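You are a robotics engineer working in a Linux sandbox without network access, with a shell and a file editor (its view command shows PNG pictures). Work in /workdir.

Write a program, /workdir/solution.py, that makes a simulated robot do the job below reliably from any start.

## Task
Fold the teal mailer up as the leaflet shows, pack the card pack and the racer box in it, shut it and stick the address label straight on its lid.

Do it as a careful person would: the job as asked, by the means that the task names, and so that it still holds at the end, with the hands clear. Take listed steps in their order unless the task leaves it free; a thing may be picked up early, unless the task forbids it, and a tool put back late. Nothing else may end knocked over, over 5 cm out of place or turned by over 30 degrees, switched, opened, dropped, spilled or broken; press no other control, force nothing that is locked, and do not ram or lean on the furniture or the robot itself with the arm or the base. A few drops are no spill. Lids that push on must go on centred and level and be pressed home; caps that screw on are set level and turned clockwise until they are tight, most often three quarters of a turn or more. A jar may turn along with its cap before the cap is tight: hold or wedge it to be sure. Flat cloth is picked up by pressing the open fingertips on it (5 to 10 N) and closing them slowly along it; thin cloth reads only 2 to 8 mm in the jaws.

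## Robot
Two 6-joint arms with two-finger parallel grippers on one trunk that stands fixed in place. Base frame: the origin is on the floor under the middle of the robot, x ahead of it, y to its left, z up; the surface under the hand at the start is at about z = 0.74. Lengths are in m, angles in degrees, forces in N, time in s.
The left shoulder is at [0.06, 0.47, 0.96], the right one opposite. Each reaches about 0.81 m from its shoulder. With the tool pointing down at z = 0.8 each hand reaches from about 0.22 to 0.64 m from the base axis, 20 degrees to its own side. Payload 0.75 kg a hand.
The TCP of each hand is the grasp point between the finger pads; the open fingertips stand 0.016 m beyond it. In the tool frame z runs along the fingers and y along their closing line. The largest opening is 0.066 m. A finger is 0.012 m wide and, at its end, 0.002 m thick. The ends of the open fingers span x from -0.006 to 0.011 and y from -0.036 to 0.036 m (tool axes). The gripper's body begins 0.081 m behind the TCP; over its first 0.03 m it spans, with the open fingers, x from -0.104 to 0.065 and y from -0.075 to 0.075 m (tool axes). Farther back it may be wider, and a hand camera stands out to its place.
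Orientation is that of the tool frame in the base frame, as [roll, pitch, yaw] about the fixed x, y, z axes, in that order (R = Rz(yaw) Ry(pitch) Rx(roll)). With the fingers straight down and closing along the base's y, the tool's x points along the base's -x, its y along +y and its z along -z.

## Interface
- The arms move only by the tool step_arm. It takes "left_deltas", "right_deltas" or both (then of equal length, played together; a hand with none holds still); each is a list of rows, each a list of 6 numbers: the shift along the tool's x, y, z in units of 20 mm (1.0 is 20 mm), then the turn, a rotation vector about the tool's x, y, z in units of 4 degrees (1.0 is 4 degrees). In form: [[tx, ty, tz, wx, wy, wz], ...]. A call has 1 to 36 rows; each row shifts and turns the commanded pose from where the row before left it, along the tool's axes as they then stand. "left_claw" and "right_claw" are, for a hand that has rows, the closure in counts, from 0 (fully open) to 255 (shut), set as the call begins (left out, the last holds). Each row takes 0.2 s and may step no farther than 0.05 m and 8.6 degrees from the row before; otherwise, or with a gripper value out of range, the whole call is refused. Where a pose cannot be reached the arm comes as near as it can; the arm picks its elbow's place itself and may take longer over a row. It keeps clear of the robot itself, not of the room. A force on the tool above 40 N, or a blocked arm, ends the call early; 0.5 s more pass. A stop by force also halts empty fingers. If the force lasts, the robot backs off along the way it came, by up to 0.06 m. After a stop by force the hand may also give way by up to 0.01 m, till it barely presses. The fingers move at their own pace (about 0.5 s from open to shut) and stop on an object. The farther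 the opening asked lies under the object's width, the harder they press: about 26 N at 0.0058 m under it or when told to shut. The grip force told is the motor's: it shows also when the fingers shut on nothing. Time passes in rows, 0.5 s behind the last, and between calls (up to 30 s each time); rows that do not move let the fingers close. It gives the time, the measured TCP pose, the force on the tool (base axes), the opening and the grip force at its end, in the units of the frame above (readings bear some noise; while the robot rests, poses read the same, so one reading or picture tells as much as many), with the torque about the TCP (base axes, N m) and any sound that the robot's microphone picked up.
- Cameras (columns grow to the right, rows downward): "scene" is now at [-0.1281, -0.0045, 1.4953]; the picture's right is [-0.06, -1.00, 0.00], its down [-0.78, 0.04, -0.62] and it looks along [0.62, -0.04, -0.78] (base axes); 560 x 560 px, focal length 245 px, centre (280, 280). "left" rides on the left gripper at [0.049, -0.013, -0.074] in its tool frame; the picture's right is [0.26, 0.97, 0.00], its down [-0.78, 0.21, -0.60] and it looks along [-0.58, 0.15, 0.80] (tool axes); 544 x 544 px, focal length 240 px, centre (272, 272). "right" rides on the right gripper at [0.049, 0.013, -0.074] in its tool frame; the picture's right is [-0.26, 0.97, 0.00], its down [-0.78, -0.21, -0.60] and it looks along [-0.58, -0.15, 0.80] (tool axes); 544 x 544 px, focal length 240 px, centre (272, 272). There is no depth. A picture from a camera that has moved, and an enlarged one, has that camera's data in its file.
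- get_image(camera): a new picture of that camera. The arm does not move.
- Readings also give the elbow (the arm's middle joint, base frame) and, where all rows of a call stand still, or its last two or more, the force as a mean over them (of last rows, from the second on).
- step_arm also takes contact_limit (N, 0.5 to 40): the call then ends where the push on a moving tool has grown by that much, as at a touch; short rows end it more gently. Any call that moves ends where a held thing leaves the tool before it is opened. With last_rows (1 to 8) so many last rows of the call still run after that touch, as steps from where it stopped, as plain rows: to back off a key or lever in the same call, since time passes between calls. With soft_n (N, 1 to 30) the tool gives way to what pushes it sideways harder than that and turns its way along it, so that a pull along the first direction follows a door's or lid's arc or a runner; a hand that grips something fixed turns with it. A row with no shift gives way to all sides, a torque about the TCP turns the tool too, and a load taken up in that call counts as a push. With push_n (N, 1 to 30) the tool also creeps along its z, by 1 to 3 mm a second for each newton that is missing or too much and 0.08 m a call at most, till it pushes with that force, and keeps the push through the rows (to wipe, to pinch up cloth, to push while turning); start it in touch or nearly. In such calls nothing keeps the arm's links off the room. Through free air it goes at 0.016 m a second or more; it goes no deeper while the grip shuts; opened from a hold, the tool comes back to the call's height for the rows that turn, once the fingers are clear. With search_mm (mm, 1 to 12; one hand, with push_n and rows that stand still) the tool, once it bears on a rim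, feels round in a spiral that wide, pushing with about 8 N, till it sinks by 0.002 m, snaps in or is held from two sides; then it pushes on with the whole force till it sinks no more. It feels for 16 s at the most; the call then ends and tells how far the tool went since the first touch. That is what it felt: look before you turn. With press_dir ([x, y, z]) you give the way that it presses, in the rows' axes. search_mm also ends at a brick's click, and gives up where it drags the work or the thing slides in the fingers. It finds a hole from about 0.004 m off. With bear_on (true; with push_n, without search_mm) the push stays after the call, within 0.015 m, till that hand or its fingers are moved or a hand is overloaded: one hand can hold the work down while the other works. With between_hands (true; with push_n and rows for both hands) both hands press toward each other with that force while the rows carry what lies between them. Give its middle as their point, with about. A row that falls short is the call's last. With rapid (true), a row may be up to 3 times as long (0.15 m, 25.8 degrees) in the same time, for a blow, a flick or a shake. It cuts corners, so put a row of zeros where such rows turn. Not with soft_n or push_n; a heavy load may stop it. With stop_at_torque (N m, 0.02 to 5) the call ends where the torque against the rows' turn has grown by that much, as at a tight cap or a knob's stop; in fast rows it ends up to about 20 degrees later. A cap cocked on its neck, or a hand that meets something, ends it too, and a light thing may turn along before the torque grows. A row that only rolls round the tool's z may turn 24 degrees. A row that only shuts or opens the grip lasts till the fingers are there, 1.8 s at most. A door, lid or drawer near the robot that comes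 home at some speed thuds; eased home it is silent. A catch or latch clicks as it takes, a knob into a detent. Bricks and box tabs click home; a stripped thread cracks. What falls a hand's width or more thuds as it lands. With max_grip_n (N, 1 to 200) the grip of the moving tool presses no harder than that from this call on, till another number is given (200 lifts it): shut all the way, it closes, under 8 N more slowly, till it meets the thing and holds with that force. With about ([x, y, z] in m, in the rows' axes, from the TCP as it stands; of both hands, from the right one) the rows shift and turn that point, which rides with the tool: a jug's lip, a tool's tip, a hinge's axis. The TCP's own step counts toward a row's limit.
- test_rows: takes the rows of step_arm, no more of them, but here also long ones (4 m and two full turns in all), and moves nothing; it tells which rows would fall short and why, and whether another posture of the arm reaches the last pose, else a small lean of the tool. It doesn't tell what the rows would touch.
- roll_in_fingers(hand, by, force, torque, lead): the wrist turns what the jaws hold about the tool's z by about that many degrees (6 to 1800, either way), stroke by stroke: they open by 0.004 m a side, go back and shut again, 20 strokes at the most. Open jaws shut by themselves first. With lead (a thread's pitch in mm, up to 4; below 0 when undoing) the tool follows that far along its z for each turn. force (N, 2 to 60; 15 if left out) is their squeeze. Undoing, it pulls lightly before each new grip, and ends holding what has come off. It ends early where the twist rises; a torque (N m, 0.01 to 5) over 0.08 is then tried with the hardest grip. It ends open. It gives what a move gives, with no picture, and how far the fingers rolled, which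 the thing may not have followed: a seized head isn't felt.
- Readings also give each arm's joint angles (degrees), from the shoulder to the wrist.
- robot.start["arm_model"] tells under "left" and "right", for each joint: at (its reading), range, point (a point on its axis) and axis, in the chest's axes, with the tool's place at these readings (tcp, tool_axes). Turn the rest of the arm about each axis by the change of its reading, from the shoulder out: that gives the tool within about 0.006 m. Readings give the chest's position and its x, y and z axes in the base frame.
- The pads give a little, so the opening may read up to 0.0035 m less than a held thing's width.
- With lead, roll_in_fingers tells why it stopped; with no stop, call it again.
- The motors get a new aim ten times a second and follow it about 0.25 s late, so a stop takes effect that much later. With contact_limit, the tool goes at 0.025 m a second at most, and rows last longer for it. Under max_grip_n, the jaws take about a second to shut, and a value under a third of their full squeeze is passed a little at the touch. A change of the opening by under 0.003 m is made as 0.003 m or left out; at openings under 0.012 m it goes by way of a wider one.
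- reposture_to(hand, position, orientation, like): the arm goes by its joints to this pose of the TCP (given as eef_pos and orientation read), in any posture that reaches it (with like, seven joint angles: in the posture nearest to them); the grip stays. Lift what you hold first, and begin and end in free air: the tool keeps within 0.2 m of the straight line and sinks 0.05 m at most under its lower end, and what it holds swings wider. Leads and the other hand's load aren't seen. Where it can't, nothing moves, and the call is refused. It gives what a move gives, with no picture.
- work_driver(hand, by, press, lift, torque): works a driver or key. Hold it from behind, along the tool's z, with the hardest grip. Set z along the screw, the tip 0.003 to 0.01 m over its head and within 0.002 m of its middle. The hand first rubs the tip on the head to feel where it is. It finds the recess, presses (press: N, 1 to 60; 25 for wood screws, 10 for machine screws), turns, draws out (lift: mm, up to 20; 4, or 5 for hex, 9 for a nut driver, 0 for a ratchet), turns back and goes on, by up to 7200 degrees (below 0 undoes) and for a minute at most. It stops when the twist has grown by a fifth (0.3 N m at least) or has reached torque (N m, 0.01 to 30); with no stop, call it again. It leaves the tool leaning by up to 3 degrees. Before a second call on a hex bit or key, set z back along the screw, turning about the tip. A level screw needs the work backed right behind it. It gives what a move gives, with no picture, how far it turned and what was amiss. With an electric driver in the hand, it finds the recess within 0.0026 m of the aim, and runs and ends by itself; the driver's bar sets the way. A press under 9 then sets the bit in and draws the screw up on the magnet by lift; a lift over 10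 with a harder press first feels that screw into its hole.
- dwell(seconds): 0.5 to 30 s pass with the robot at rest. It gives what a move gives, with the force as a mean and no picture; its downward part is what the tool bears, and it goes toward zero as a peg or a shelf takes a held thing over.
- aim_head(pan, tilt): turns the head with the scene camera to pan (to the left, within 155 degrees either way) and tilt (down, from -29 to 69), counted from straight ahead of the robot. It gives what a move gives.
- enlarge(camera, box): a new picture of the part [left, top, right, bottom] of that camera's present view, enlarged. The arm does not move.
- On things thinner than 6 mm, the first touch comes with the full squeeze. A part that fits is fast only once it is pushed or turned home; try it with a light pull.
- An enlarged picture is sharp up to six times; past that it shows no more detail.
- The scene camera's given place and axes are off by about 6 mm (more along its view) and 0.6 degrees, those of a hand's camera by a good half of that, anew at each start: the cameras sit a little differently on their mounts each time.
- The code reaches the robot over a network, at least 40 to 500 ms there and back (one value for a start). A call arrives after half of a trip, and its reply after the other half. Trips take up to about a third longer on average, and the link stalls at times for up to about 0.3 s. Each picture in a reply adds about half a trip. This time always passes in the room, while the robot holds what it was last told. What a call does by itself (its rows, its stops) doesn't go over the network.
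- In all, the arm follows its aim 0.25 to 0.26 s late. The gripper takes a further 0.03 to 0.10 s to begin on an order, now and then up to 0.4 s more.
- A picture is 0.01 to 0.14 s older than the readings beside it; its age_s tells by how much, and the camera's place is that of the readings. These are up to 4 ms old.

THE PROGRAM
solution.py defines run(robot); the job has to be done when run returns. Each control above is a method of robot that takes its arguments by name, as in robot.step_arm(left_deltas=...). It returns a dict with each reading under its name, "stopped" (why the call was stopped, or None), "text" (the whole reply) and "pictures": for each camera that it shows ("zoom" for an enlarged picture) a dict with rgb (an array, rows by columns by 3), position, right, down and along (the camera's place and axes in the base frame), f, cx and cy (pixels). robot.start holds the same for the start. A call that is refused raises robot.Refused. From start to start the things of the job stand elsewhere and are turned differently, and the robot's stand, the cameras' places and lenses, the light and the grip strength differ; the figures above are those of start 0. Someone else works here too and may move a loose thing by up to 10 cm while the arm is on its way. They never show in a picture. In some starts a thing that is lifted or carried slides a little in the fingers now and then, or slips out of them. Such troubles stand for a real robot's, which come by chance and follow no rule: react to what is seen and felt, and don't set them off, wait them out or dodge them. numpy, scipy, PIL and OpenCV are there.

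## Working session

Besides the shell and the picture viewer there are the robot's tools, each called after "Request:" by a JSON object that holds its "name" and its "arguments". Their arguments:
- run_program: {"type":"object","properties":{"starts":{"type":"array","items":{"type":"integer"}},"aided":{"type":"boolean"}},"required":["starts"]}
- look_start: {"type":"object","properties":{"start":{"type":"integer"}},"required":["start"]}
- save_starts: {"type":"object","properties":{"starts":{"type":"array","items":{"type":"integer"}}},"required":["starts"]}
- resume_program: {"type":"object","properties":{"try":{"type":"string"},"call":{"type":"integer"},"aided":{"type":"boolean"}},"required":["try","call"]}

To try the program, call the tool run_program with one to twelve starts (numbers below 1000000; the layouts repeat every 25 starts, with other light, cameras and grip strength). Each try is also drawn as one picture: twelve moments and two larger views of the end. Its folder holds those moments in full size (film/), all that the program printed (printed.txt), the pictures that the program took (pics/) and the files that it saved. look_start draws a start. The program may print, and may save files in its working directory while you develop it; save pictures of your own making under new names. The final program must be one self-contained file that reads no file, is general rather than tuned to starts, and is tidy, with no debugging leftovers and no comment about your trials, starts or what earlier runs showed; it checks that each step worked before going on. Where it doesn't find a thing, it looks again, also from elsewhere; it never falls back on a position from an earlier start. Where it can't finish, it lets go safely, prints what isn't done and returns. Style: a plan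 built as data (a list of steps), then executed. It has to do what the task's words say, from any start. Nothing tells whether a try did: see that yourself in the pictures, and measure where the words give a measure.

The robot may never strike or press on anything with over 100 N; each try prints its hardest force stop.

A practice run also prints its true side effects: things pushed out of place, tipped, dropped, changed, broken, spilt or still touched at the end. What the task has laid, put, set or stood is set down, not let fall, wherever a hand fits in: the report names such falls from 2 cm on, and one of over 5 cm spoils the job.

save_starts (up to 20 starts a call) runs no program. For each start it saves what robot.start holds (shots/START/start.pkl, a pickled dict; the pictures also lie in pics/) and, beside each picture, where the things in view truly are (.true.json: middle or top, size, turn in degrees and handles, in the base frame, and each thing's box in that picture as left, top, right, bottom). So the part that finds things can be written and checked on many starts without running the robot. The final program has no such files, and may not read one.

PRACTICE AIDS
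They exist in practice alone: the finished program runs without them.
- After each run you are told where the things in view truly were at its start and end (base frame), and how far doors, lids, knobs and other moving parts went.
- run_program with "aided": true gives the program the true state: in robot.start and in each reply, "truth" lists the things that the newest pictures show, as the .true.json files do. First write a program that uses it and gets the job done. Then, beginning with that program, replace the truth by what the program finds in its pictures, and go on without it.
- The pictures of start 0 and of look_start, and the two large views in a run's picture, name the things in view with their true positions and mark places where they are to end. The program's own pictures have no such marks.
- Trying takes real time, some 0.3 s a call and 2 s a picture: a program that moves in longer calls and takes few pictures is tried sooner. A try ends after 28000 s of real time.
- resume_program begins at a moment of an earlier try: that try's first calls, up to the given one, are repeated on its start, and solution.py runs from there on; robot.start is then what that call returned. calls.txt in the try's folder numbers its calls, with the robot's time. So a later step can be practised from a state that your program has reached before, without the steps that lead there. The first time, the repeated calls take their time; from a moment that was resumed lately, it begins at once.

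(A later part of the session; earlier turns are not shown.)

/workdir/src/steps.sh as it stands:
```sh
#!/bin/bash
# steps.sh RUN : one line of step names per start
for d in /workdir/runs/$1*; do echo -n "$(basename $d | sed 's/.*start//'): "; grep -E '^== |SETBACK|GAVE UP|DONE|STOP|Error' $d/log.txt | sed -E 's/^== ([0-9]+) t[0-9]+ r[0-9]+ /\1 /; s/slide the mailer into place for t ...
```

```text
truly, at the end (base frame, m): teal mailer middle [0.404, 0.017, 0.741], turned -91.0 degrees; address label middle [0.407, 0.002, 0.806], turned -93.0 degrees; order board middle [0.339, 0.283, 0.744], turned 104.0 degrees; teal mailer left wall top middle [0.405, 0.108, 0.807], turned to 83.3 degrees (shut 90.0, open 0.0); label feeder middle [0.393, -0.454, 0.777], turned -128.0 degrees; teal mailer left outer wall middle [0.406, 0.111, 0.774], turned to 89.6 degrees (shut 90.0, open 0.0); teal mailer left lid wing middle [0.407, 0.1, 0.78], turned to 89.6 degrees (shut 90.0, open 0.0); teal mailer left inner wall middle [0.405, 0.104, 0.775], turned to 96.0 degrees (shut 90.0, open 0.0); teal mailer right wall top middle [0.403, -0.073, 0.806], turned to 93.0 degrees (shut 90.0, open 0.0); teal mailer right outer wall middle [0.403, -0.076, 0.774], turned to 89.6 degrees (shut 90.0, open 0.0); teal mailer right lid wing middle [0.405, -0.065, 0.78], turned to 89.8 degrees (shut 90.0, open 0.0); teal mailer right inner wall middle [0.403, -0.069, 0.774], turned to 86.3 degrees (shut 90.0, open 0.0); teal mailer lid middle [0.405, 0.017, 0.804], turned to 91.5 degrees (shut 90.0, open 0.0); teal mailer front wall middle [0.348, 0.018, 0.774], turned to 89.4 degrees (shut 90.0, open 0.0); teal mailer tuck flap middle [0.351, 0.018, 0.773], turned to 88.1 degrees (shut 90.0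, open 0.0); teal mailer back wall middle [0.46, 0.017, 0.774], turned to 90.9 degrees (shut 90.0, open 0.0)
truly, parts that move: teal mailer left back ear turns from 90 (shut) to 0 (open) degrees: 0 at the start, -45.6 to 151.5 on the way, 89.5 at the end; teal mailer right inner wall turns from 90 (shut) to 0 (open) degrees: 0 at the start, 0 to 104.9 on the way, 86.3 at the end; teal mailer right wall top turns from 90 (shut) to 0 (open) degrees: 0 at the start, -0.1 to 99.6 on the way, 93 at the end; teal mailer right back ear turns from 90 (shut) to 0 (open) degrees: 0 at the start, -50.4 to 149.8 on the way, 89.5 at the end; teal mailer left lid wing turns from 90 (shut) to 0 (open) degrees: 0 at the start, 0 to 157.4 on the way, 89.6 at the end; teal mailer right outer wall turns from 90 (shut) to 0 (open) degrees: -0 at the start, -0 to 90.4 on the way, 89.6 at the end; teal mailer left wall top turns from 90 (shut) to 0 (open) degrees: 0 at the start, 0 to 99.5 on the way, 83.3 at the end; teal mailer left outer wall turns from 90 (shut) to 0 (open) degrees: -0 at the start, -0.1 to 90.4 on the way, 89.6 at the end

start 112: the program ran to its end; ended at 1711 s after 839 calls; force stops 0; side effects: none; picture: runs/112_start112/film.png
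truly, at the start (base frame, m): teal mailer middle [0.328, -0.115, 0.741], turned -82.0 degrees; card pack middle [0.395, 0.355, 0.758], turned 162.0 degrees; teal mailer inside top [0.332, -0.114, 0.743], turned -82.0 degrees; racer box middle [0.349, 0.233, 0.76], turned 155.0 degrees; address label middle [0.23, -0.413, 0.815], turned -113.0 degrees; teal mailer left inner wall middle [0.3, 0.08, 0.741], turned to 0.0 degrees (shut 90.0, open 0.0); teal mailer left wall top middle [0.305, 0.045, 0.741], turned to 0.0 degrees (shut 90.0, open 0.0); teal mailer left outer wall middle [0.31, 0.01, 0.741], turned to -0.0 degrees (shut 90.0, open 0.0); teal mailer left back ear middle [0.398, 0.012, 0.741], turned to 0.0 degrees (shut 90.0, open 0.0); teal mailer left front ear middle [0.225, -0.014, 0.741], turned to -0.0 degrees (shut 90.0, open 0.0); order board middle [0.37, 0.289, 0.744], turned 159.0 degrees; teal mailer left lid wing middle [0.487, 0.015, 0.741], turned to 0.0 degrees (shut 90.0, open 0.0); label feeder middle [0.269, -0.429, 0.777], turned -113.0 degrees; red t-shirt middle [0.653, -0.641, 0.772], its own corners (two of the hem, then the upper outer ends) [[0.574, -0.645, 0.741], [0.646, -0.637, 0.741], [0.702, -0.739, 0.741], [0.598, -0.564, 0.741]], the middle of its top edge [0.737, -0.664, 0.745], 20% lying open; teal mailer right inner wall middle [0.356, -0.31, 0.741], turned to 0.0 degrees (shut 90.0, open 0.0); teal mailer back wall middle [0.416, -0.102, 0.741], turned to -0.0 degrees (shut 90.0, open 0.0)
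truly, at the end (base frame, m): address label middle [0.402, -0.006, 0.806], turned 90.0 degrees; order board middle [0.373, 0.297, 0.744], turned 161.0 degrees; label feeder middle [0.269, -0.429, 0.777], turned -113.0 degrees; teal mailer left wall top middle [0.4, 0.099, 0.806], turned to 93.2 degrees (shut 90.0, open 0.0); teal mailer right wall top middle [0.398, -0.081, 0.807], turned to 89.7 degrees (shut 90.0, open 0.0); teal mailer left outer wall middle [0.4, 0.103, 0.774], turned to 89.6 degrees (shut 90.0, open 0.0); teal mailer left lid wing middle [0.401, 0.091, 0.78], turned to 89.6 degrees (shut 90.0, open 0.0); teal mailer left inner wall middle [0.4, 0.096, 0.774], turned to 86.1 degrees (shut 90.0, open 0.0); teal mailer right outer wall middle [0.398, -0.084, 0.774], turned to 89.6 degrees (shut 90.0, open 0.0); teal mailer right lid wing middle [0.399, -0.073, 0.78], turned to 89.7 degrees (shut 90.0, open 0.0); teal mailer right inner wall middle [0.398, -0.077, 0.775], turned to 89.6 degrees (shut 90.0, open 0.0); teal mailer lid middle [0.399, 0.009, 0.804], turned to 91.5 degrees (shut 90.0, open 0.0); teal mailer front wall middle [0.342, 0.01, 0.774], turned to 89.4 degrees (shut 90.0, open 0.0); teal mailer tuck flap middle [0.345, 0.01, 0.773], turned to 88.1 degrees (shut 90.0, open 0.0); teal mailer back wall middle [0.455, 0.009, 0.774], turned to 90.9 degrees (shut 90.0, open 0.0); yellow towel middle [0.654, 0.425, 0.763], its own corners [[0.556, 0.378, 0.743], [0.681, 0.407, 0.743], [0.724, 0.511, 0.743], [0.516, 0.435, 0.743]], 26% lying open
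truly, parts that move: teal mailer left inner wall turns from 90 (shut) to 0 (open) degrees: 0 at the start, 0 to 107 on the way, 86.1 at the end; teal mailer left wall top turns from 90 (shut) to 0 (open) degrees: 0 at the start, 0 to 99.4 on the way, 93.2 at the end; teal mailer left outer wall turns from 90 (shut) to 0 (open) degrees: -0 at the start, -0.1 to 90.4 on the way, 89.6 at the end; teal mailer left back ear turns from 90 (shut) to 0 (open) degrees: 0 at the start, -48.2 to 155 on the way, 89.5 at the end; teal mailer left front ear turns from 90 (shut) to 0 (open) degrees: -0 at the start, -42.2 to 143.7 on the way, 89.5 at the end; teal mailer left lid wing turns from 90 (shut) to 0 (open) degrees: 0 at the start, 0 to 157.1 on the way, 89.6 at the end; teal mailer right inner wall turns from 90 (shut) to 0 (open) degrees: 0 at the start, -0.1 to 106.2 on the way, 89.6 at the end; teal mailer back wall turns from 90 (shut) to 0 (open) degrees: -0 at the start, -0.5 to 154.5 on the way, 90.9 at the end

start 113: the program ran to its end; ended at 1638 s after 800 calls; force stops 0; side effects: none; picture: runs/112_start113/film.png
truly, at the start (base frame, m): teal mailer middle [0.348, 0.0, 0.741], turned -90.0 degrees; card pack middle [0.345, 0.323, 0.758], turned -6.0 degrees; teal mailer inside top [0.352, 0.0, 0.743], turned -90.0 degrees; racer box middle [0.365, 0.452, 0.76], turned -13.0 degrees; address label middle [0.278, -0.348, 0.815], turned -99.0 degrees; teal mailer left inner wall middle [0.348, 0.197, 0.741], turned to 0.0 degrees (shut 90.0, open 0.0); teal mailer left wall top middle [0.348, 0.162, 0.741], turned to 0.0 degrees (shut 90.0, open 0.0); teal mailer right front ear middle [0.26, -0.115, 0.741], turned to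 -0.0 degrees (shut 90.0, open 0.0); teal mailer front wall middle [0.259, 0.0, 0.741], turned to 0.0 degrees (shut 90.0, open 0.0); teal mailer left outer wall middle [0.348, 0.126, 0.741], turned to -0.0 degrees (shut 90.0, open 0.0); teal mailer right outer wall middle [0.347, -0.126, 0.741], turned to -0.0 degrees (shut 90.0, open 0.0); order board middle [0.355, 0.392, 0.744], turned -9.0 degrees; teal mailer right wall top middle [0.347, -0.162, 0.741], turned to 0.0 degrees (shut 90.0, open 0.0); teal mailer left front ear middle [0.26, 0.115, 0.741], turned to -0.0 degrees (shut 90.0, open 0.0); teal mailer right inner wall middle [0.347, -0.197, 0.741], turned to 0.0 degrees (shut 90.0, open 0.0); teal mailer left back ear middle [0.436, 0.115, 0.741], turned to 0.0 degrees (shut 90.0, open 0.0)
truly, at the end (base frame, m): address label middle [0.399, -0.008, 0.806], turned -93.0 degrees; label feeder middle [0.319, -0.355, 0.777], turned -99.0 degrees; order board middle [0.356, 0.392, 0.744], turned -9.0 degrees; teal mailer left wall top middle [0.402, 0.097, 0.807], turned to 81.6 degrees (shut 90.0, open 0.0); teal mailer right wall top middle [0.394, -0.083, 0.807], turned to 89.5 degrees (shut 90.0, open 0.0); teal mailer left outer wall middle [0.402, 0.101, 0.774], turned to 89.6 degrees (shut 90.0, open 0.0); teal mailer left lid wing middle [0.403, 0.089, 0.78], turned to 89.4 degrees (shut 90.0, open 0.0); teal mailer left inner wall middle [0.402, 0.093, 0.776], turned to 97.7 degrees (shut 90.0, open 0.0); teal mailer right outer wall middle [0.394, -0.086, 0.774], turned to 89.6 degrees (shut 90.0, open 0.0); teal mailer right lid wing middle [0.396, -0.075, 0.78], turned to 89.5 degrees (shut 90.0, open 0.0); teal mailer right inner wall middle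 [0.394, -0.079, 0.775], turned to 89.8 degrees (shut 90.0, open 0.0); teal mailer lid middle [0.398, 0.007, 0.804], turned to 91.5 degrees (shut 90.0, open 0.0); teal mailer front wall middle [0.341, 0.01, 0.774], turned to 89.4 degrees (shut 90.0, open 0.0); teal mailer tuck flap middle [0.344, 0.01, 0.773], turned to 88.1 degrees (shut 90.0, open 0.0); teal mailer back wall middle [0.454, 0.005, 0.774], turned to 90.9 degrees (shut 90.0, open 0.0)
truly, parts that move: teal mailer left inner wall turns from 90 (shut) to 0 (open) degrees: 0 at the start, 0 to 107.6 on the way, 97.7 at the end; teal mailer left wall top turns from 90 (shut) to 0 (open) degrees: 0 at the start, 0 to 99.5 on the way, 81.6 at the end; teal mailer right front ear turns from 90 (shut) to 0 (open) degrees: -0 at the start, -37.9 to 148 on the way, 89.5 at the end; teal mailer front wall turns from 90 (shut) to 0 (open) degrees: 0 at the start, -0.1 to 150.8 on the way, 89.4 at the end; teal mailer left outer wall turns from 90 (shut) to 0 (open) degrees: -0 at the start, -0 to 90.4 on the way, 89.6 at the end; teal mailer right outer wall turns from 90 (shut) to 0 (open) degrees: -0 at the start, -0 to 90.4 on the way, 89.6 at the end; teal mailer right wall top turns from 90 (shut) to 0 (open) degrees: 0 at the start, 0 to 99.7 on the way, 89.5 at the end; teal mailer left front ear turns from 90 (shut) to 0 (open) degrees: -0 at the start, -41.6 to 149.7 on the way, 89.5 at the end
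pack the card pack: a move was stopped: stopped in row 12 (left hand): the held thing left the tool; the commanded pose is now the measured one

start 114: the program ran to its end; ended at 1600 s after 854 calls; force stops 0; side effects: none; picture: runs/112_start114/film.png
truly, at the start (base frame, m): teal mailer middle [0.282, -0.024, 0.741], turned -53.0 degrees; card pack middle [0.373, 0.311, 0.758], turned -100.0 degrees; teal mailer inside top [0.285, -0.022, 0.743], turned -53.0 degrees; racer box middle [0.499, 0.281, 0.76], turned -107.0 degrees; address label middle [0.251, -0.418, 0.815], turned -88.0 degrees; teal mailer left lid wing middle [0.361, 0.166, 0.741], turned to 0.0 degrees (shut 90.0, open 0.0); teal mailer right outer wall middle [0.357, -0.126, 0.741], turned to -0.0 degrees (shut 90.0, open 0.0); teal mailer right wall top middle [0.378, -0.154, 0.741], turned to 0.0 degrees (shut 90.0, open 0.0); teal mailer right front ear middle [0.28, -0.169, 0.741], turned to -0.0 degrees (shut 90.0, open 0.0); order board middle [0.441, 0.295, 0.744], turned -103.0 degrees; teal mailer left back ear middle [0.284, 0.12, 0.741], turned to 0.0 degrees (shut 90.0, open 0.0); teal mailer right inner wall middle [0.399, -0.183, 0.741], turned to 0.0 degrees (shut 90.0, open 0.0); teal mailer right back ear middle [0.421, -0.065, 0.741], turned to 0.0 degrees (shut 90.0, open 0.0); teal mailer lid middle [0.424, 0.081, 0.741], turned to -0.0 degrees (shut 90.0, open 0.0); teal mailer front wall middle [0.211, -0.077, 0.741], turned to 0.0 degrees (shut 90.0, open 0.0); teal mailer tuck flap middle [0.491, 0.131, 0.741], turned to -0.0 degrees (shut 90.0, open 0.0)
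truly, at the end (base frame, m): teal mailer middle [0.397, 0.015, 0.741], turned -92.0 degrees; address label middle [0.398, -0.002, 0.806], turned -93.0 degrees; order board middle [0.441, 0.295, 0.744], turned -103.0 degrees; label feeder middle [0.292, -0.417, 0.777], turned -88.0 degrees; teal mailer left wall top middle [0.4, 0.105, 0.807], turned to 88.8 degrees (shut 90.0, open 0.0); teal mailer left outer wall middle [0.4, 0.109, 0.774], turned to 89.6 degrees (shut 90.0, open 0.0); teal mailer left lid wing middle [0.401, 0.098, 0.78], turned to 89.1 degrees (shut 90.0, open 0.0); teal mailer right wall top middle [0.393, -0.075, 0.806], turned to 93.2 degrees (shut 90.0, open 0.0); teal mailer left inner wall middle [0.4, 0.102, 0.775], turned to 90.5 degrees (shut 90.0, open 0.0); teal mailer right outer wall middle [0.393, -0.078, 0.774], turned to 89.6 degrees (shut 90.0, open 0.0); teal mailer right lid wing middle [0.395, -0.067, 0.78], turned to 89.3 degrees (shut 90.0, open 0.0); teal mailer right inner wall middle [0.394, -0.071, 0.774], turned to 86.2 degrees (shut 90.0, open 0.0); teal mailer lid middle [0.397, 0.015, 0.804], turned to 91.5 degrees (shut 90.0, open 0.0); teal mailer front wall middle [0.34, 0.017, 0.774], turned to 89.5 degrees (shut 90.0, open 0.0); teal mailer tuck flap middle [0.343, 0.017, 0.773], turned to 88.1 degrees (shut 90.0, open 0.0); teal mailer back wall middle [0.453, 0.013, 0.774], turned to 90.9 degrees (shut 90.0, open 0.0)
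truly, parts that move: teal mailer left lid wing turns from 90 (shut) to 0 (open) degrees: 0 at the start, 0 to 156.1 on the way, 89.1 at the end; teal mailer right outer wall turns from 90 (shut) to 0 (open) degrees: -0 at the start, -0 to 90.4 on the way, 89.6 at the end; teal mailer right wall top turns from 90 (shut) to 0 (open) degrees: 0 at the start, -0.1 to 99.6 on the way, 93.2 at the end; teal mailer right front ear turns from 90 (shut) to 0 (open) degrees: -0 at the start, -41.3 to 149.1 on the way, 89.5 at the end; teal mailer left back ear turns from 90 (shut) to 0 (open) degrees: 0 at the start, -42.2 to 151 on the way, 89.5 at the end; teal mailer right inner wall turns from 90 (shut) to 0 (open) degrees: 0 at the start, -0.1 to 105.5 on the way, 86.2 at the end; teal mailer right back ear turns from 90 (shut) to 0 (open) degrees: 0 at the start, -44 to 151.3 on the way, 89.5 at the end; teal mailer lid turns from 90 (shut) to 0 (open) degrees: -0 at the start, -2.3 to 91.5 on the way, 91.5 at the end

start 115: the program ran to its end; ended at 1552 s after 893 calls; force stops 0; side effects: none; picture: runs/112_start115/film.png
truly, at the start (base frame, m): teal mailer middle [0.389, -0.105, 0.741], turned -114.0 degrees; card pack middle [0.36, 0.288, 0.758], turned 24.0 degrees; teal mailer inside top [0.393, -0.107, 0.743], turned -114.0 degrees; racer box middle [0.313, 0.409, 0.76], turned 17.0 degrees; address label middle [0.246, -0.421, 0.815], turned -83.0 degrees; teal mailer front wall middle [0.308, -0.07, 0.741], turned to 0.0 degrees (shut 90.0, open 0.0); teal mailer right front ear middle [0.263, -0.175, 0.741], turned to -0.0 degrees (shut 90.0, open 0.0); teal mailer right outer wall middle [0.339, -0.221, 0.741], turned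 to -0.0 degrees (shut 90.0, open 0.0); teal mailer left front ear middle [0.356, 0.035, 0.741], turned to -0.0 degrees (shut 90.0, open 0.0); teal mailer right wall top middle [0.324, -0.253, 0.741], turned to 0.0 degrees (shut 90.0, open 0.0); teal mailer back wall middle [0.471, -0.141, 0.741], turned to -0.0 degrees (shut 90.0, open 0.0); teal mailer right back ear middle [0.423, -0.246, 0.741], turned to 0.0 degrees (shut 90.0, open 0.0); teal mailer left wall top middle [0.455, 0.043, 0.741], turned to 0.0 degrees (shut 90.0, open 0.0); teal mailer left inner wall middle [0.469, 0.075, 0.741], turned to 0.0 degrees (shut 90.0, open 0.0); teal mailer left outer wall middle [0.44, 0.01, 0.741], turned to -0.0 degrees (shut 90.0, open 0.0); teal mailer right inner wall middle [0.31, -0.286, 0.741], turned to 0.0 degrees (shut 90.0, open 0.0)
truly, at the end (base frame, m): address label middle [0.404, -0.011, 0.806], turned -93.0 degrees; order board middle [0.335, 0.353, 0.744], turned 21.0 degrees; label feeder middle [0.287, -0.415, 0.777], turned -82.0 degrees; teal mailer left wall top middle [0.408, 0.095, 0.807], turned to 85.6 degrees (shut 90.0, open 0.0); teal mailer right wall top middle [0.394, -0.085, 0.806], turned to 92.0 degrees (shut 90.0, open 0.0); teal mailer left outer wall middle [0.408, 0.098, 0.774], turned to 89.6 degrees (shut 90.0, open 0.0); teal mailer right outer wall middle [0.394, -0.088, 0.774], turned to 89.6 degrees (shut 90.0, open 0.0); teal mailer left lid wing middle [0.409, 0.087, 0.78], turned to 89.1 degrees (shut 90.0, open 0.0); teal mailer left inner wall middle [0.407, 0.091, 0.775], turned to 93.8 degrees (shut 90.0, open 0.0); teal mailer right lid wing middle [0.396, -0.077, 0.78], turned to 89.3 degrees (shut 90.0,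 open 0.0); teal mailer right inner wall middle [0.394, -0.081, 0.774], turned to 87.3 degrees (shut 90.0, open 0.0); teal mailer lid middle [0.401, 0.005, 0.804], turned to 91.5 degrees (shut 90.0, open 0.0); teal mailer front wall middle [0.344, 0.009, 0.774], turned to 89.4 degrees (shut 90.0, open 0.0); teal mailer tuck flap middle [0.347, 0.009, 0.773], turned to 88.1 degrees (shut 90.0, open 0.0); teal mailer back wall middle [0.457, 0.001, 0.774], turned to 90.9 degrees (shut 90.0, open 0.0); yellow towel middle [0.704, 0.425, 0.763], its own corners [[0.606, 0.378, 0.743], [0.731, 0.407, 0.743], [0.774, 0.511, 0.743], [0.566, 0.435, 0.743]], 26% lying open
truly, parts that move: teal mailer front wall turns from 90 (shut) to 0 (open) degrees: 0 at the start, -0.7 to 151.1 on the way, 89.4 at the end; teal mailer right front ear turns from 90 (shut) to 0 (open) degrees: -0 at the start, -39.2 to 149.7 on the way, 89.5 at the end; teal mailer right outer wall turns from 90 (shut) to 0 (open) degrees: -0 at the start, -0 to 90.4 on the way, 89.6 at the end; teal mailer left front ear turns from 90 (shut) to 0 (open) degrees: -0 at the start, -41.5 to 147.2 on the way, 89.5 at the end; teal mailer right wall top turns from 90 (shut) to 0 (open) degrees: 0 at the start, 0 to 99.7 on the way, 92 at the end; teal mailer back wall turns from 90 (shut) to 0 (open) degrees: -0 at the start, -0 to 154.7 on the way, 90.9 at the end; teal mailer right back ear turns from 90 (shut) to 0 (open) degrees: 0 at the start, -53.7 to 150.1 on the way, 89.5 at the end; teal mailer left wall top turns from 90 (shut) to 0 (open) degrees: 0 at the start, 0 to 99.4 on the way, 85.6 at the end

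start 116: the program ran to its end; ended at 2020 s after 925 calls; force stops 0; side effects: none; picture: runs/112_start116/film.png
truly, at the start (base frame, m): teal mailer middle [0.322, -0.116, 0.742], turned -136.0 degrees; card pack middle [0.28, 0.29, 0.758], turned -21.0 degrees; teal mailer inside top [0.325, -0.119, 0.743], turned -136.0 degrees; racer box middle [0.333, 0.409, 0.76], turned -28.0 degrees; address label middle [0.277, -0.432, 0.815], turned -63.0 degrees; teal mailer left front ear middle [0.345, 0.027, 0.742], turned to -0.0 degrees (shut 90.0, open 0.0); teal mailer front wall middle [0.261, -0.052, 0.742], turned to -0.0 degrees (shut 90.0, open 0.0); teal mailer right front ear middle [0.178, -0.132, 0.742], turned to -0.0 degrees (shut 90.0, open 0.0); teal mailer right outer wall middle [0.231, -0.203, 0.742], turned to -0.0 degrees (shut 90.0, open 0.0); teal mailer left inner wall middle [0.464, 0.02, 0.742], turned to 0.0 degrees (shut 90.0, open 0.0); teal mailer left wall top middle [0.439, -0.004, 0.742], turned to 0.0 degrees (shut 90.0, open 0.0); teal mailer right wall top middle [0.205, -0.228, 0.742], turned to 0.0 degrees (shut 90.0, open 0.0); teal mailer back wall middle [0.383, -0.181, 0.742], turned to -0.0 degrees (shut 90.0, open 0.0); teal mailer left outer wall middle [0.413, -0.029, 0.742], turned to -0.0 degrees (shut 90.0, open 0.0); teal mailer right back ear middle [0.299, -0.259, 0.742], turned to -0.0 degrees (shut 90.0, open 0.0); order board middle [0.309, 0.354, 0.744], turned -24.0 degrees
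truly, at the end (base frame, m): address label middle [0.394, -0.011, 0.806], turned -93.0 degrees; label feeder middle [0.313, -0.413, 0.777], turned -63.0 degrees; order board middle [0.308, 0.354, 0.744], turned -24.0 degrees; teal mailer left wall top middle [0.396, 0.096, 0.806], turned to 93.6 degrees (shut 90.0, open 0.0); teal mailer right wall top middle [0.389, -0.084, 0.806], turned to 91.0 degrees (shut 90.0, open 0.0); teal mailer left outer wall middle [0.396, 0.099, 0.774], turned to 89.6 degrees (shut 90.0, open 0.0); teal mailer left lid wing middle [0.397, 0.088, 0.78], turned to 89.2 degrees (shut 90.0, open 0.0); teal mailer left inner wall middle [0.396, 0.092, 0.774], turned to 85.7 degrees (shut 90.0, open 0.0); teal mailer right outer wall middle [0.389, -0.088, 0.774], turned to 89.6 degrees (shut 90.0, open 0.0); teal mailer right lid wing middle [0.391, -0.076, 0.78], turned to 90.1 degrees (shut 90.0, open 0.0); teal mailer right inner wall middle [0.389, -0.081, 0.774], turned to 88.4 degrees (shut 90.0, open 0.0); teal mailer lid middle [0.393, 0.006, 0.804], turned to 91.5 degrees (shut 90.0, open 0.0); teal mailer front wall middle [0.336, 0.008, 0.774], turned to 89.4 degrees (shut 90.0, open 0.0); teal mailer tuck flap middle [0.339, 0.008, 0.773], turned to 88.1 degrees (shut 90.0, open 0.0); teal mailer back wall middle [0.449, 0.004, 0.774], turned to 90.9 degrees (shut 90.0, open 0.0); yellow towel middle [0.604, 0.475, 0.763], its own corners [[0.506, 0.428, 0.743], [0.631, 0.457, 0.743], [0.674, 0.561, 0.743], [0.466, 0.485, 0.743]], 26% lying open
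truly, parts that move: teal mailer left front ear turns from 90 (shut) to 0 (open) degrees: -0 at the start, -42.5 to 148.1 on the way, 89.5 at the end; teal mailer front wall turns from 90 (shut) to 0 (open) degrees: -0 at the start, -0.9 to 151.5 on the way, 89.4 at the end; teal mailer right front ear turns from 90 (shut) to 0 (open) degrees: -0 at the start, -40.8 to 148.1 on the way, 89.5 at the end; teal mailer right outer wall turns from 90 (shut) to 0 (open) degrees: -0 at the start, -0 to 90.4 on the way, 89.6 at the end; teal mailer left inner wall turns from 90 (shut) to 0 (open) degrees: 0 at the start, 0 to 107.3 on the way, 85.7 at the end; teal mailer left wall top turns from 90 (shut) to 0 (open) degrees: 0 at the start, 0 to 99.6 on the way, 93.6 at the end; teal mailer right wall top turns from 90 (shut) to 0 (open) degrees: 0 at the start, -0.2 to 99.7 on the way, 91 at the end; teal mailer back wall turns from 90 (shut) to 0 (open) degrees: -0 at the start, -0.5 to 154.1 on the way, 90.9 at the end

start 117: the program ran to its end; ended at 1432 s after 772 calls; force stops 0; side effects: none; picture: runs/112_start117/film.png
truly, at the start (base frame, m): teal mailer middle [0.25, 0.082, 0.741], turned -91.0 degrees; card pack middle [0.273, 0.397, 0.758], turned -9.0 degrees; teal mailer inside top [0.254, 0.082, 0.743], turned -91.0 degrees; racer box middle [0.3, 0.524, 0.76], turned -16.0 degrees; address label middle [0.268, -0.334, 0.815], turned -91.0 degrees; teal mailer right back ear middle [0.336, -0.033, 0.741], turned to 0.0 degrees (shut 90.0, open 0.0); teal mailer right outer wall middle [0.248, -0.044, 0.741], turned to -0.0 degrees (shut 90.0, open 0.0); teal mailer back wall middle [0.339, 0.082, 0.741], turned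 to -0.0 degrees (shut 90.0, open 0.0); teal mailer right wall top middle [0.248, -0.079, 0.741], turned to 0.0 degrees (shut 90.0, open 0.0); teal mailer right inner wall middle [0.248, -0.115, 0.741], turned to 0.0 degrees (shut 90.0, open 0.0); teal mailer right lid wing middle [0.425, -0.025, 0.741], turned to 0.0 degrees (shut 90.0, open 0.0); teal mailer right front ear middle [0.161, -0.032, 0.741], turned to -0.0 degrees (shut 90.0, open 0.0); teal mailer lid middle [0.426, 0.081, 0.741], turned to -0.0 degrees (shut 90.0, open 0.0); teal mailer front wall middle [0.161, 0.083, 0.741], turned to 0.0 degrees (shut 90.0, open 0.0); teal mailer left back ear middle [0.339, 0.197, 0.741], turned to 0.0 degrees (shut 90.0, open 0.0); teal mailer left outer wall middle [0.251, 0.208, 0.741], turned to -0.0 degrees (shut 90.0, open 0.0)
truly, at the end (base frame, m): teal mailer middle [0.401, 0.018, 0.741], turned -90.0 degrees; address label middle [0.406, 0.003, 0.806], turned 89.0 degrees; label feeder middle [0.309, -0.335, 0.777], turned -91.0 degrees; teal mailer left wall top middle [0.401, 0.109, 0.807], turned to 87.0 degrees (shut 90.0, open 0.0); teal mailer left outer wall middle [0.401, 0.112, 0.774], turned to 89.6 degrees (shut 90.0, open 0.0); teal mailer left lid wing middle [0.403, 0.101, 0.78], turned to 89.1 degrees (shut 90.0, open 0.0); teal mailer left inner wall middle [0.401, 0.105, 0.775], turned to 92.4 degrees (shut 90.0, open 0.0); teal mailer right wall top middle [0.401, -0.072, 0.807], turned to 88.7 degrees (shut 90.0, open 0.0); order board middle [0.288, 0.465, 0.744], turned -12.0 degrees; teal mailer right outer wall middle [0.401, -0.075, 0.774], turned to 89.6 degrees (shut 90.0, open 0.0); teal mailer right lid wing middle [0.403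, -0.064, 0.78], turned to 89.1 degrees (shut 90.0, open 0.0); teal mailer right inner wall middle [0.401, -0.068, 0.775], turned to 90.7 degrees (shut 90.0, open 0.0); teal mailer lid middle [0.402, 0.018, 0.804], turned to 91.5 degrees (shut 90.0, open 0.0); teal mailer front wall middle [0.344, 0.018, 0.774], turned to 89.4 degrees (shut 90.0, open 0.0); teal mailer tuck flap middle [0.347, 0.018, 0.773], turned to 88.1 degrees (shut 90.0, open 0.0); teal mailer back wall middle [0.457, 0.018, 0.774], turned to 90.9 degrees (shut 90.0, open 0.0)
truly, parts that move: teal mailer right back ear turns from 90 (shut) to 0 (open) degrees: 0 at the start, -47.2 to 149.4 on the way, 89.5 at the end; teal mailer right outer wall turns from 90 (shut) to 0 (open) degrees: -0 at the start, -0 to 90.4 on the way, 89.6 at the end; teal mailer back wall turns from 90 (shut) to 0 (open) degrees: -0 at the start, -0.4 to 152.8 on the way, 90.9 at the end; teal mailer right wall top turns from 90 (shut) to 0 (open) degrees: 0 at the start, -0.6 to 99.6 on the way, 88.7 at the end; teal mailer right inner wall turns from 90 (shut) to 0 (open) degrees: 0 at the start, 0 to 105.6 on the way, 90.7 at the end; teal mailer right lid wing turns from 90 (shut) to 0 (open) degrees: 0 at the start, -0.5 to 157.1 on the way, 89.1 at the end; teal mailer right front ear turns from 90 (shut) to 0 (open) degrees: -0 at the start, -39.3 to 147.8 on the way, 89.5 at the end; teal mailer lid turns from 90 (shut) to 0 (open) degrees: -0 at the start, -1.7 to 91.5 on the way, 91.5 at the end

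start 118: the program ran to its end; ended at 1715 s after 914 calls; force stops 0; side effects: none; picture: runs/112_start118/film.png
truly, at the start (base frame, m): teal mailer middle [0.293, -0.013, 0.741], turned -59.0 degrees; card pack middle [0.299, 0.4, 0.758], turned -132.0 degrees; teal mailer inside top [0.296, -0.011, 0.743], turned -59.0 degrees; racer box middle [0.39, 0.308, 0.76], turned -139.0 degrees; address label middle [0.298, -0.421, 0.815], turned -87.0 degrees; teal mailer right outer wall middle [0.357, -0.122, 0.741], turned to -0.0 degrees (shut 90.0, open 0.0); teal mailer right wall top middle [0.375, -0.153, 0.741], turned to 0.0 degrees (shut 90.0, open 0.0); teal mailer right front ear middle [0.276, -0.157, 0.741], turned to -0.0 degrees (shut 90.0, open 0.0); teal mailer right back ear middle [0.427, -0.068, 0.741], turned to 0.0 degrees (shut 90.0, open 0.0); teal mailer right inner wall middle [0.393, -0.183, 0.741], turned to 0.0 degrees (shut 90.0, open 0.0); teal mailer front wall middle [0.216, -0.059, 0.741], turned to 0.0 degrees (shut 90.0, open 0.0); teal mailer back wall middle [0.369, 0.032, 0.741], turned to -0.0 degrees (shut 90.0, open 0.0); teal mailer left lid wing middle [0.391, 0.168, 0.741], turned to 0.0 degrees (shut 90.0, open 0.0); teal mailer left back ear middle [0.31, 0.13, 0.741], turned to 0.0 degrees (shut 90.0, open 0.0); teal mailer right lid wing middle [0.499, -0.015, 0.741], turned to 0.0 degrees (shut 90.0, open 0.0); teal mailer lid middle [0.445, 0.077, 0.741], turned to -0.0 degrees (shut 90.0, open 0.0)
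truly, at the end (base frame, m): address label middle [0.401, -0.001, 0.806], turned -92.0 degrees; label feeder middle [0.34, -0.419, 0.777], turned -87.0 degrees; order board middle [0.353, 0.359, 0.744], turned -131.0 degrees; teal mailer left wall top middle [0.401, 0.103, 0.807], turned to 83.2 degrees (shut 90.0, open 0.0); teal mailer right wall top middle [0.396, -0.078, 0.806], turned to 93.9 degrees (shut 90.0, open 0.0); teal mailer left outer wall middle [0.402, 0.106, 0.774], turned to 89.6 degrees (shut 90.0, open 0.0); teal mailer left lid wing middle [0.403, 0.095, 0.78], turned to 89.4 degrees (shut 90.0, open 0.0); teal mailer left inner wall middle [0.401, 0.099, 0.775], turned to 96.1 degrees (shut 90.0, open 0.0); teal mailer right outer wall middle [0.396, -0.081, 0.774], turned to 89.6 degrees (shut 90.0, open 0.0); teal mailer right lid wing middle [0.397, -0.07, 0.78], turned to 89.7 degrees (shut 90.0, open 0.0); teal mailer right inner wall middle [0.396, -0.074, 0.774], turned to 85.5 degrees (shut 90.0, open 0.0); teal mailer lid middle [0.399, 0.012, 0.804], turned to 91.5 degrees (shut 90.0, open 0.0); teal mailer front wall middle [0.342, 0.014, 0.774], turned to 89.4 degrees (shut 90.0, open 0.0); teal mailer tuck flap middle [0.345, 0.014, 0.773], turned to 88.1 degrees (shut 90.0, open 0.0); teal mailer back wall middle [0.455, 0.011, 0.774], turned to 90.9 degrees (shut 90.0, open 0.0); yellow towel middle [0.654, 0.475, 0.763], its own corners [[0.556, 0.428, 0.743], [0.681, 0.457, 0.743], [0.724, 0.561, 0.743], [0.516, 0.485, 0.743]], 26% lying open
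truly, parts that move: teal mailer right outer wall turns from 90 (shut) to 0 (open) degrees: -0 at the start, -0 to 90.4 on the way, 89.6 at the end; teal mailer right wall top turns from 90 (shut) to 0 (open) degrees: 0 at the start, 0 to 99.6 on the way, 93.9 at the end; teal mailer right front ear turns from 90 (shut) to 0 (open) degrees: -0 at the start, -40.2 to 149.7 on the way, 89.5 at the end; teal mailer right back ear turns from 90 (shut) to 0 (open) degrees: 0 at the start, -51.2 to 150.5 on the way, 89.5 at the end; teal mailer right inner wall turns from 90 (shut) to 0 (open) degrees: 0 at the start, -0.1 to 98.9 on the way, 85.5 at the end; teal mailer front wall turns from 90 (shut) to 0 (open) degrees: 0 at the start, -0.2 to 151.4 on the way, 89.4 at the end; teal mailer back wall turns from 90 (shut) to 0 (open) degrees: -0 at the start, -0 to 154 on the way, 90.9 at the end; teal mailer left lid wing turns from 90 (shut) to 0 (open) degrees: 0 at the start, 0 to 157.4 on the way, 89.4 at the end

start 119: the program ran to its end; ended at 1939 s after 952 calls; force stops 0; side effects: none; picture: runs/112_start119/film.png
truly, at the start (base frame, m): teal mailer middle [0.38, -0.087, 0.741], turned -150.0 degrees; card pack middle [0.326, 0.238, 0.758], turned 2.0 degrees; teal mailer inside top [0.382, -0.09, 0.743], turned -150.0 degrees; racer box middle [0.329, 0.368, 0.76], turned -5.0 degrees; address label middle [0.321, -0.386, 0.815], turned -105.0 degrees; teal mailer left front ear middle [0.436, 0.046, 0.741], turned to -0.0 degrees (shut 90.0, open 0.0); order board middle [0.328, 0.308, 0.744], turned -1.0 degrees; teal mailer front wall middle [0.336, -0.01, 0.741], turned to 0.0 degrees (shut 90.0, open 0.0); teal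 mailer right outer wall middle [0.27, -0.149, 0.741], turned to -0.0 degrees (shut 90.0, open 0.0); teal mailer right back ear middle [0.323, -0.22, 0.741], turned to 0.0 degrees (shut 90.0, open 0.0); teal mailer right wall top middle [0.239, -0.167, 0.741], turned to 0.0 degrees (shut 90.0, open 0.0); teal mailer left outer wall middle [0.489, -0.024, 0.741], turned to -0.0 degrees (shut 90.0, open 0.0); teal mailer left wall top middle [0.52, -0.006, 0.741], turned to 0.0 degrees (shut 90.0, open 0.0); teal mailer back wall middle [0.424, -0.164, 0.741], turned to -0.0 degrees (shut 90.0, open 0.0); teal mailer right inner wall middle [0.209, -0.185, 0.741], turned to 0.0 degrees (shut 90.0, open 0.0); teal mailer left inner wall middle [0.551, 0.011, 0.741], turned to 0.0 degrees (shut 90.0, open 0.0)
truly, at the end (base frame, m): address label middle [0.4, -0.002, 0.806], turned -91.0 degrees; label feeder middle [0.361, -0.397, 0.777], turned -105.0 degrees; order board middle [0.328, 0.31, 0.744], turned -1.0 degrees; teal mailer left wall top middle [0.399, 0.104, 0.807], turned to 83.6 degrees (shut 90.0, open 0.0); teal mailer right wall top middle [0.396, -0.077, 0.806], turned to 93.4 degrees (shut 90.0, open 0.0); teal mailer left outer wall middle [0.399, 0.107, 0.774], turned to 89.6 degrees (shut 90.0, open 0.0); teal mailer left lid wing middle [0.401, 0.096, 0.78], turned to 89.2 degrees (shut 90.0, open 0.0); teal mailer left inner wall middle [0.399, 0.1, 0.775], turned to 95.7 degrees (shut 90.0, open 0.0); teal mailer right outer wall middle [0.396, -0.08, 0.774], turned to 89.6 degrees (shut 90.0, open 0.0); teal mailer right lid wing middle [0.398, -0.069, 0.78], turned to 89.3 degrees (shut 90.0, open 0.0); teal mailer right inner wall middle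 [0.396, -0.073, 0.774], turned to 86.0 degrees (shut 90.0, open 0.0); teal mailer lid middle [0.398, 0.014, 0.804], turned to 91.5 degrees (shut 90.0, open 0.0); teal mailer front wall middle [0.341, 0.015, 0.774], turned to 89.4 degrees (shut 90.0, open 0.0); teal mailer tuck flap middle [0.344, 0.015, 0.773], turned to 88.1 degrees (shut 90.0, open 0.0); teal mailer back wall middle [0.454, 0.013, 0.774], turned to 90.9 degrees (shut 90.0, open 0.0); yellow towel middle [0.654, 0.425, 0.763], its own corners [[0.556, 0.378, 0.743], [0.681, 0.407, 0.743], [0.724, 0.511, 0.743], [0.516, 0.435, 0.743]], 26% lying open
truly, parts that move: teal mailer left front ear turns from 90 (shut) to 0 (open) degrees: -0 at the start, -42.2 to 147.2 on the way, 89.5 at the end; teal mailer front wall turns from 90 (shut) to 0 (open) degrees: 0 at the start, -0.7 to 151.5 on the way, 89.4 at the end; teal mailer right outer wall turns from 90 (shut) to 0 (open) degrees: -0 at the start, -0 to 90.4 on the way, 89.6 at the end; teal mailer right back ear turns from 90 (shut) to 0 (open) degrees: 0 at the start, -52.4 to 151.6 on the way, 89.5 at the end; teal mailer right wall top turns from 90 (shut) to 0 (open) degrees: 0 at the start, 0 to 99.7 on the way, 93.4 at the end; teal mailer left outer wall turns from 90 (shut) to 0 (open) degrees: -0 at the start, -0 to 90.4 on the way, 89.6 at the end; teal mailer left wall top turns from 90 (shut) to 0 (open) degrees: 0 at the start, -0.1 to 99.6 on the way, 83.6 at the end; teal mailer back wall turns from 90 (shut) to 0 (open) degrees: -0 at the start, -0.3 to 154.3 on the way, 90.9 at the end

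start 120: the program ran to its end; ended at 1593 s after 858 calls; force stops 0; side effects: none; picture: runs/112_start120/film.png
truly, at the start (base frame, m): teal mailer middle [0.28, 0.095, 0.741], turned -105.0 degrees; card pack middle [0.282, 0.557, 0.758], turned -173.0 degrees; teal mailer inside top [0.284, 0.093, 0.743], turned -105.0 degrees; racer box middle [0.292, 0.427, 0.76], turned -180.0 degrees; address label middle [0.258, -0.311, 0.815], turned -124.0 degrees; teal mailer right outer wall middle [0.247, -0.027, 0.741], turned to -0.0 degrees (shut 90.0, open 0.0); teal mailer right back ear middle [0.334, -0.04, 0.741], turned to 0.0 degrees (shut 90.0, open 0.0); teal mailer back wall middle [0.366, 0.071, 0.741], turned to -0.0 degrees (shut 90.0, open 0.0); teal mailer right wall top middle [0.237, -0.062, 0.741], turned to 0.0 degrees (shut 90.0, open 0.0); teal mailer right front ear middle [0.165, 0.007, 0.741], turned to -0.0 degrees (shut 90.0, open 0.0); teal mailer front wall middle [0.195, 0.118, 0.741], turned to 0.0 degrees (shut 90.0, open 0.0); teal mailer right inner wall middle [0.228, -0.096, 0.741], turned to 0.0 degrees (shut 90.0, open 0.0); teal mailer right lid wing middle [0.422, -0.055, 0.741], turned to 0.0 degrees (shut 90.0, open 0.0); teal mailer lid middle [0.45, 0.048, 0.741], turned to -0.0 degrees (shut 90.0, open 0.0); teal mailer left back ear middle [0.395, 0.182, 0.741], turned to 0.0 degrees (shut 90.0, open 0.0); teal mailer left outer wall middle [0.314, 0.216, 0.741], turned to -0.0 degrees (shut 90.0, open 0.0)
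truly, at the end (base frame, m): teal mailer middle [0.396, 0.011, 0.741], turned -91.0 degrees; address label middle [0.399, -0.007, 0.806], turned 88.0 degrees; label feeder middle [0.293, -0.334, 0.777], turned -124.0 degrees; teal mailer left wall top middle [0.396, 0.101, 0.807], turned to 83.7 degrees (shut 90.0, open 0.0); teal mailer left outer wall middle [0.397, 0.104, 0.774], turned to 89.6 degrees (shut 90.0, open 0.0); teal mailer right wall top middle [0.395, -0.079, 0.807], turned to 81.1 degrees (shut 90.0, open 0.0); teal mailer left lid wing middle [0.398, 0.093, 0.78], turned to 89.1 degrees (shut 90.0, open 0.0); teal mailer left inner wall middle [0.396, 0.097, 0.775], turned to 95.6 degrees (shut 90.0, open 0.0); teal mailer right outer wall middle [0.395, -0.083, 0.774], turned to 89.6 degrees (shut 90.0, open 0.0); teal mailer right inner wall middle [0.395, -0.076, 0.776], turned to 98.2 degrees (shut 90.0, open 0.0); teal mailer right lid wing middle [0.396, -0.072, 0.78], turned to 89.1 degrees (shut 90.0, open 0.0); order board middle [0.287, 0.487, 0.744], turned -176.0 degrees; teal mailer lid middle [0.396, 0.011, 0.804], turned to 91.5 degrees (shut 90.0, open 0.0); teal mailer front wall middle [0.339, 0.011, 0.774], turned to 89.4 degrees (shut 90.0, open 0.0); teal mailer tuck flap middle [0.342, 0.011, 0.773], turned to 88.1 degrees (shut 90.0, open 0.0); teal mailer back wall middle [0.452, 0.01, 0.774], turned to 90.9 degrees (shut 90.0, open 0.0)
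truly, parts that move: teal mailer right outer wall turns from 90 (shut) to 0 (open) degrees: -0 at the start, -0 to 90.4 on the way, 89.6 at the end; teal mailer right back ear turns from 90 (shut) to 0 (open) degrees: 0 at the start, -51.1 to 148.5 on the way, 89.5 at the end; teal mailer back wall turns from 90 (shut) to 0 (open) degrees: -0 at the start, -0 to 153.9 on the way, 90.9 at the end; teal mailer right wall top turns from 90 (shut) to 0 (open) degrees: 0 at the start, 0 to 99.7 on the way, 81.1 at the end; teal mailer right front ear turns from 90 (shut) to 0 (open) degrees: -0 at the start, -31.6 to 149.4 on the way, 89.5 at the end; teal mailer front wall turns from 90 (shut) to 0 (open) degrees: 0 at the start, 0 to 149.4 on the way, 89.4 at the end; teal mailer right inner wall turns from 90 (shut) to 0 (open) degrees: 0 at the start, 0 to 108.8 on the way, 98.2 at the end; teal mailer right lid wing turns from 90 (shut) to 0 (open) degrees: 0 at the start, 0 to 157 on the way, 89.1 at the end
```

```bash
cd /workdir/src; cp old/final_a.py ../solution.py; ./steps.sh 112_
```

```text
112: s,77 raise L back ear,103 back wall,s,s,s,165 back wall,s,s,s,243 raise L front ear,268 front wall,s,314 L ears in,337 roll L side,380 press L side,s,412 R ears in,436 roll R side,slip,478 press R side,s,507 pack card pack,538 pack racer box,s,586 tuck flap,611 L wing,644 R wing,677 shut lid,710 take label,729 lay label,762 press lid home,782 press label down,DONE 839 1709.9 2103,

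113: s,77 raise L back ear,99 back wall,s,133 back wall,s,s,195 raise L front ear,221 front wall,s,263 L ears in,284 roll L side,slip,slip,335 press L side,s,366 R ears in,390 roll R side,slip,433 press R side,s,466 pack card pack,slip,!,491 pack card pack,523 pack racer box,556 tuck flap,581 L wing,611 R wing,644 shut lid,674 take label,694 lay label,723 press lid home,743 press label down,DONE 800 1636.5 2010,

114: s,s,s,s,120 raise L back ear,146 back wall,s,s,194 back wall,s,s,252 raise L front ear,277 front wall,s,317 L ears in,340 roll L side,slip,389 press L side,s,421 R ears in,445 roll R side,slip,486 press R side,s,515 pack card pack,547 pack racer box,s,598 tuck flap,623 L wing,656 R wing,689 shut lid,slip,slip,728 take label,746 lay label,777 press lid home,797 press label down,DONE 854 1598.9 2039,

115: s,s,s,s,121 raise L back ear,147 back wall,s,s,196 back wall,s,s,s,273 raise L front ear,300 front wall,s,343 L ears in,366 roll L side,slip,413 press L side,s,445 R ears in,467 roll R side,slip,510 press R side,s,541 pack card pack,572 pack racer box,s,622 tuck flap,647 L wing,680 R wing,713 shut lid,slip,slip,757 take label,777 lay label,812 press lid home,832 press label down,DONE 893 1551.3 1993,

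116: s,s,s,s,s,s,151 raise L back ear,179 back wall,s,s,s,244 back wall,s,s,305 raise L front ear,331 front wall,s,373 L ears in,397 roll L side,slip,446 press L side,s,479 R ears in,503 roll R side,slip,slip,549 press R side,s,582 pack card pack,614 pack racer box,s,666 tuck flap,690 L wing,724 R wing,757 shut lid,slip,793 take label,812 lay label,844 press lid home,864 press label down,DONE 925 2018.1 2306,

117: s,76 raise L back ear,102 back wall,s,s,s,164 back wall,s,206 raise L front ear,233 front wall,s,274 L ears in,296 roll L side,337 press L side,s,368 R ears in,391 roll R side,slip,435 press R side,s,463 pack card pack,494 pack racer box,528 tuck flap,551 L wing,582 R wing,612 shut lid,642 take label,662 lay label,692 press lid home,712 press label down,DONE 772 1431.6 1899,

118: s,s,92 raise L back ear,116 back wall,s,s,s,s,s,209 back wall,s,s,s,s,297 raise L front ear,325 front wall,s,365 L ears in,388 roll L side,slip,437 press L side,s,469 R ears in,493 roll R side,slip,slip,539 press R side,s,570 pack card pack,604 pack racer box,s,658 tuck flap,683 L wing,715 R wing,745 shut lid,slip,783 take label,802 lay label,834 press lid home,854 press label down,DONE 914 1713.7 2076,

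119: s,s,s,s,s,136 raise L back ear,s,s,193 back wall,s,s,s,257 back wall,s,s,s,331 raise L front ear,359 front wall,s,403 L ears in,427 roll L side,slip,slip,476 press L side,s,507 R ears in,531 roll R side,slip,slip,slip,576 press R side,s,606 pack card pack,639 pack racer box,s,693 tuck flap,718 L wing,752 R wing,785 shut lid,815 take label,835 lay label,870 press lid home,890 press label down,DONE 952 1937.3 2276,

120: s,s,91 raise L back ear,119 back wall,s,s,s,183 back wall,s,s,239 raise L front ear,264 front wall,s,302 L ears in,326 roll L side,slip,375 press L side,s,404 R ears in,425 roll R side,slip,467 roll R side,slip,slip,506 press R side,s,535 pack card pack,566 pack racer box,602 tuck flap,627 L wing,659 R wing,692 shut lid,725 take label,746 lay label,777 press lid home,796 press label down,DONE 858 1592.2 2031,

91: s,s,s,s,s,s,150 raise L back ear,175 back wall,s,s,s,239 back wall,s,s,s,316 raise L front ear,341 front wall,s,383 L ears in,407 roll L side,slip,456 press L side,s,485 R ears in,508 roll R side,slip,STOP 536 stopped in row 1 (R hand): force on tool passed its limit at 40 N (the readings are from after the,!,548 roll R side,STOP 569 stopped in row 2 (R hand): force on tool passed its limit at 40 N (the readings are from after the,!,581 roll R side,609 roll R side,637 press R side,s,664 pack card pack,693 pack racer box,s,740 tuck flap,765 L wing,797 R wing,829 shut lid,863 take label,881 lay label,914 press lid home,934 press label down,DONE 990 1812.8 2225,

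95: s,s,89 raise L back ear,116 back wall,s,150 back wall,s,s,206 raise L front ear,231 front wall,s,276 L ears in,300 roll L side,slip,349 press L side,s,381 R ears in,403 roll R side,slip,446 press R side,s,479 pack card pack,513 pack racer box,!,531 pack racer box,566 tuck flap,590 L wing,623 R wing,657 shut lid,694 take label,713 lay label,747 press lid home,767 press label down,DONE 829 1480.6 1934,

96: s,s,91 raise L back ear,118 back wall,s,s,165 back wall,s,s,s,239 raise L front ear,266 front wall,s,309 L ears in,333 roll L side,slip,slip,384 press L side,s,415 R ears in,439 roll R side,slip,481 press R side,s,512 pack card pack,545 pack racer box,s,594 tuck flap,619 L wing,653 R wing,686 shut lid,slip,727 take label,745 lay label,785 press lid home,804 press label down,DONE 868 1783.6 2113,
```

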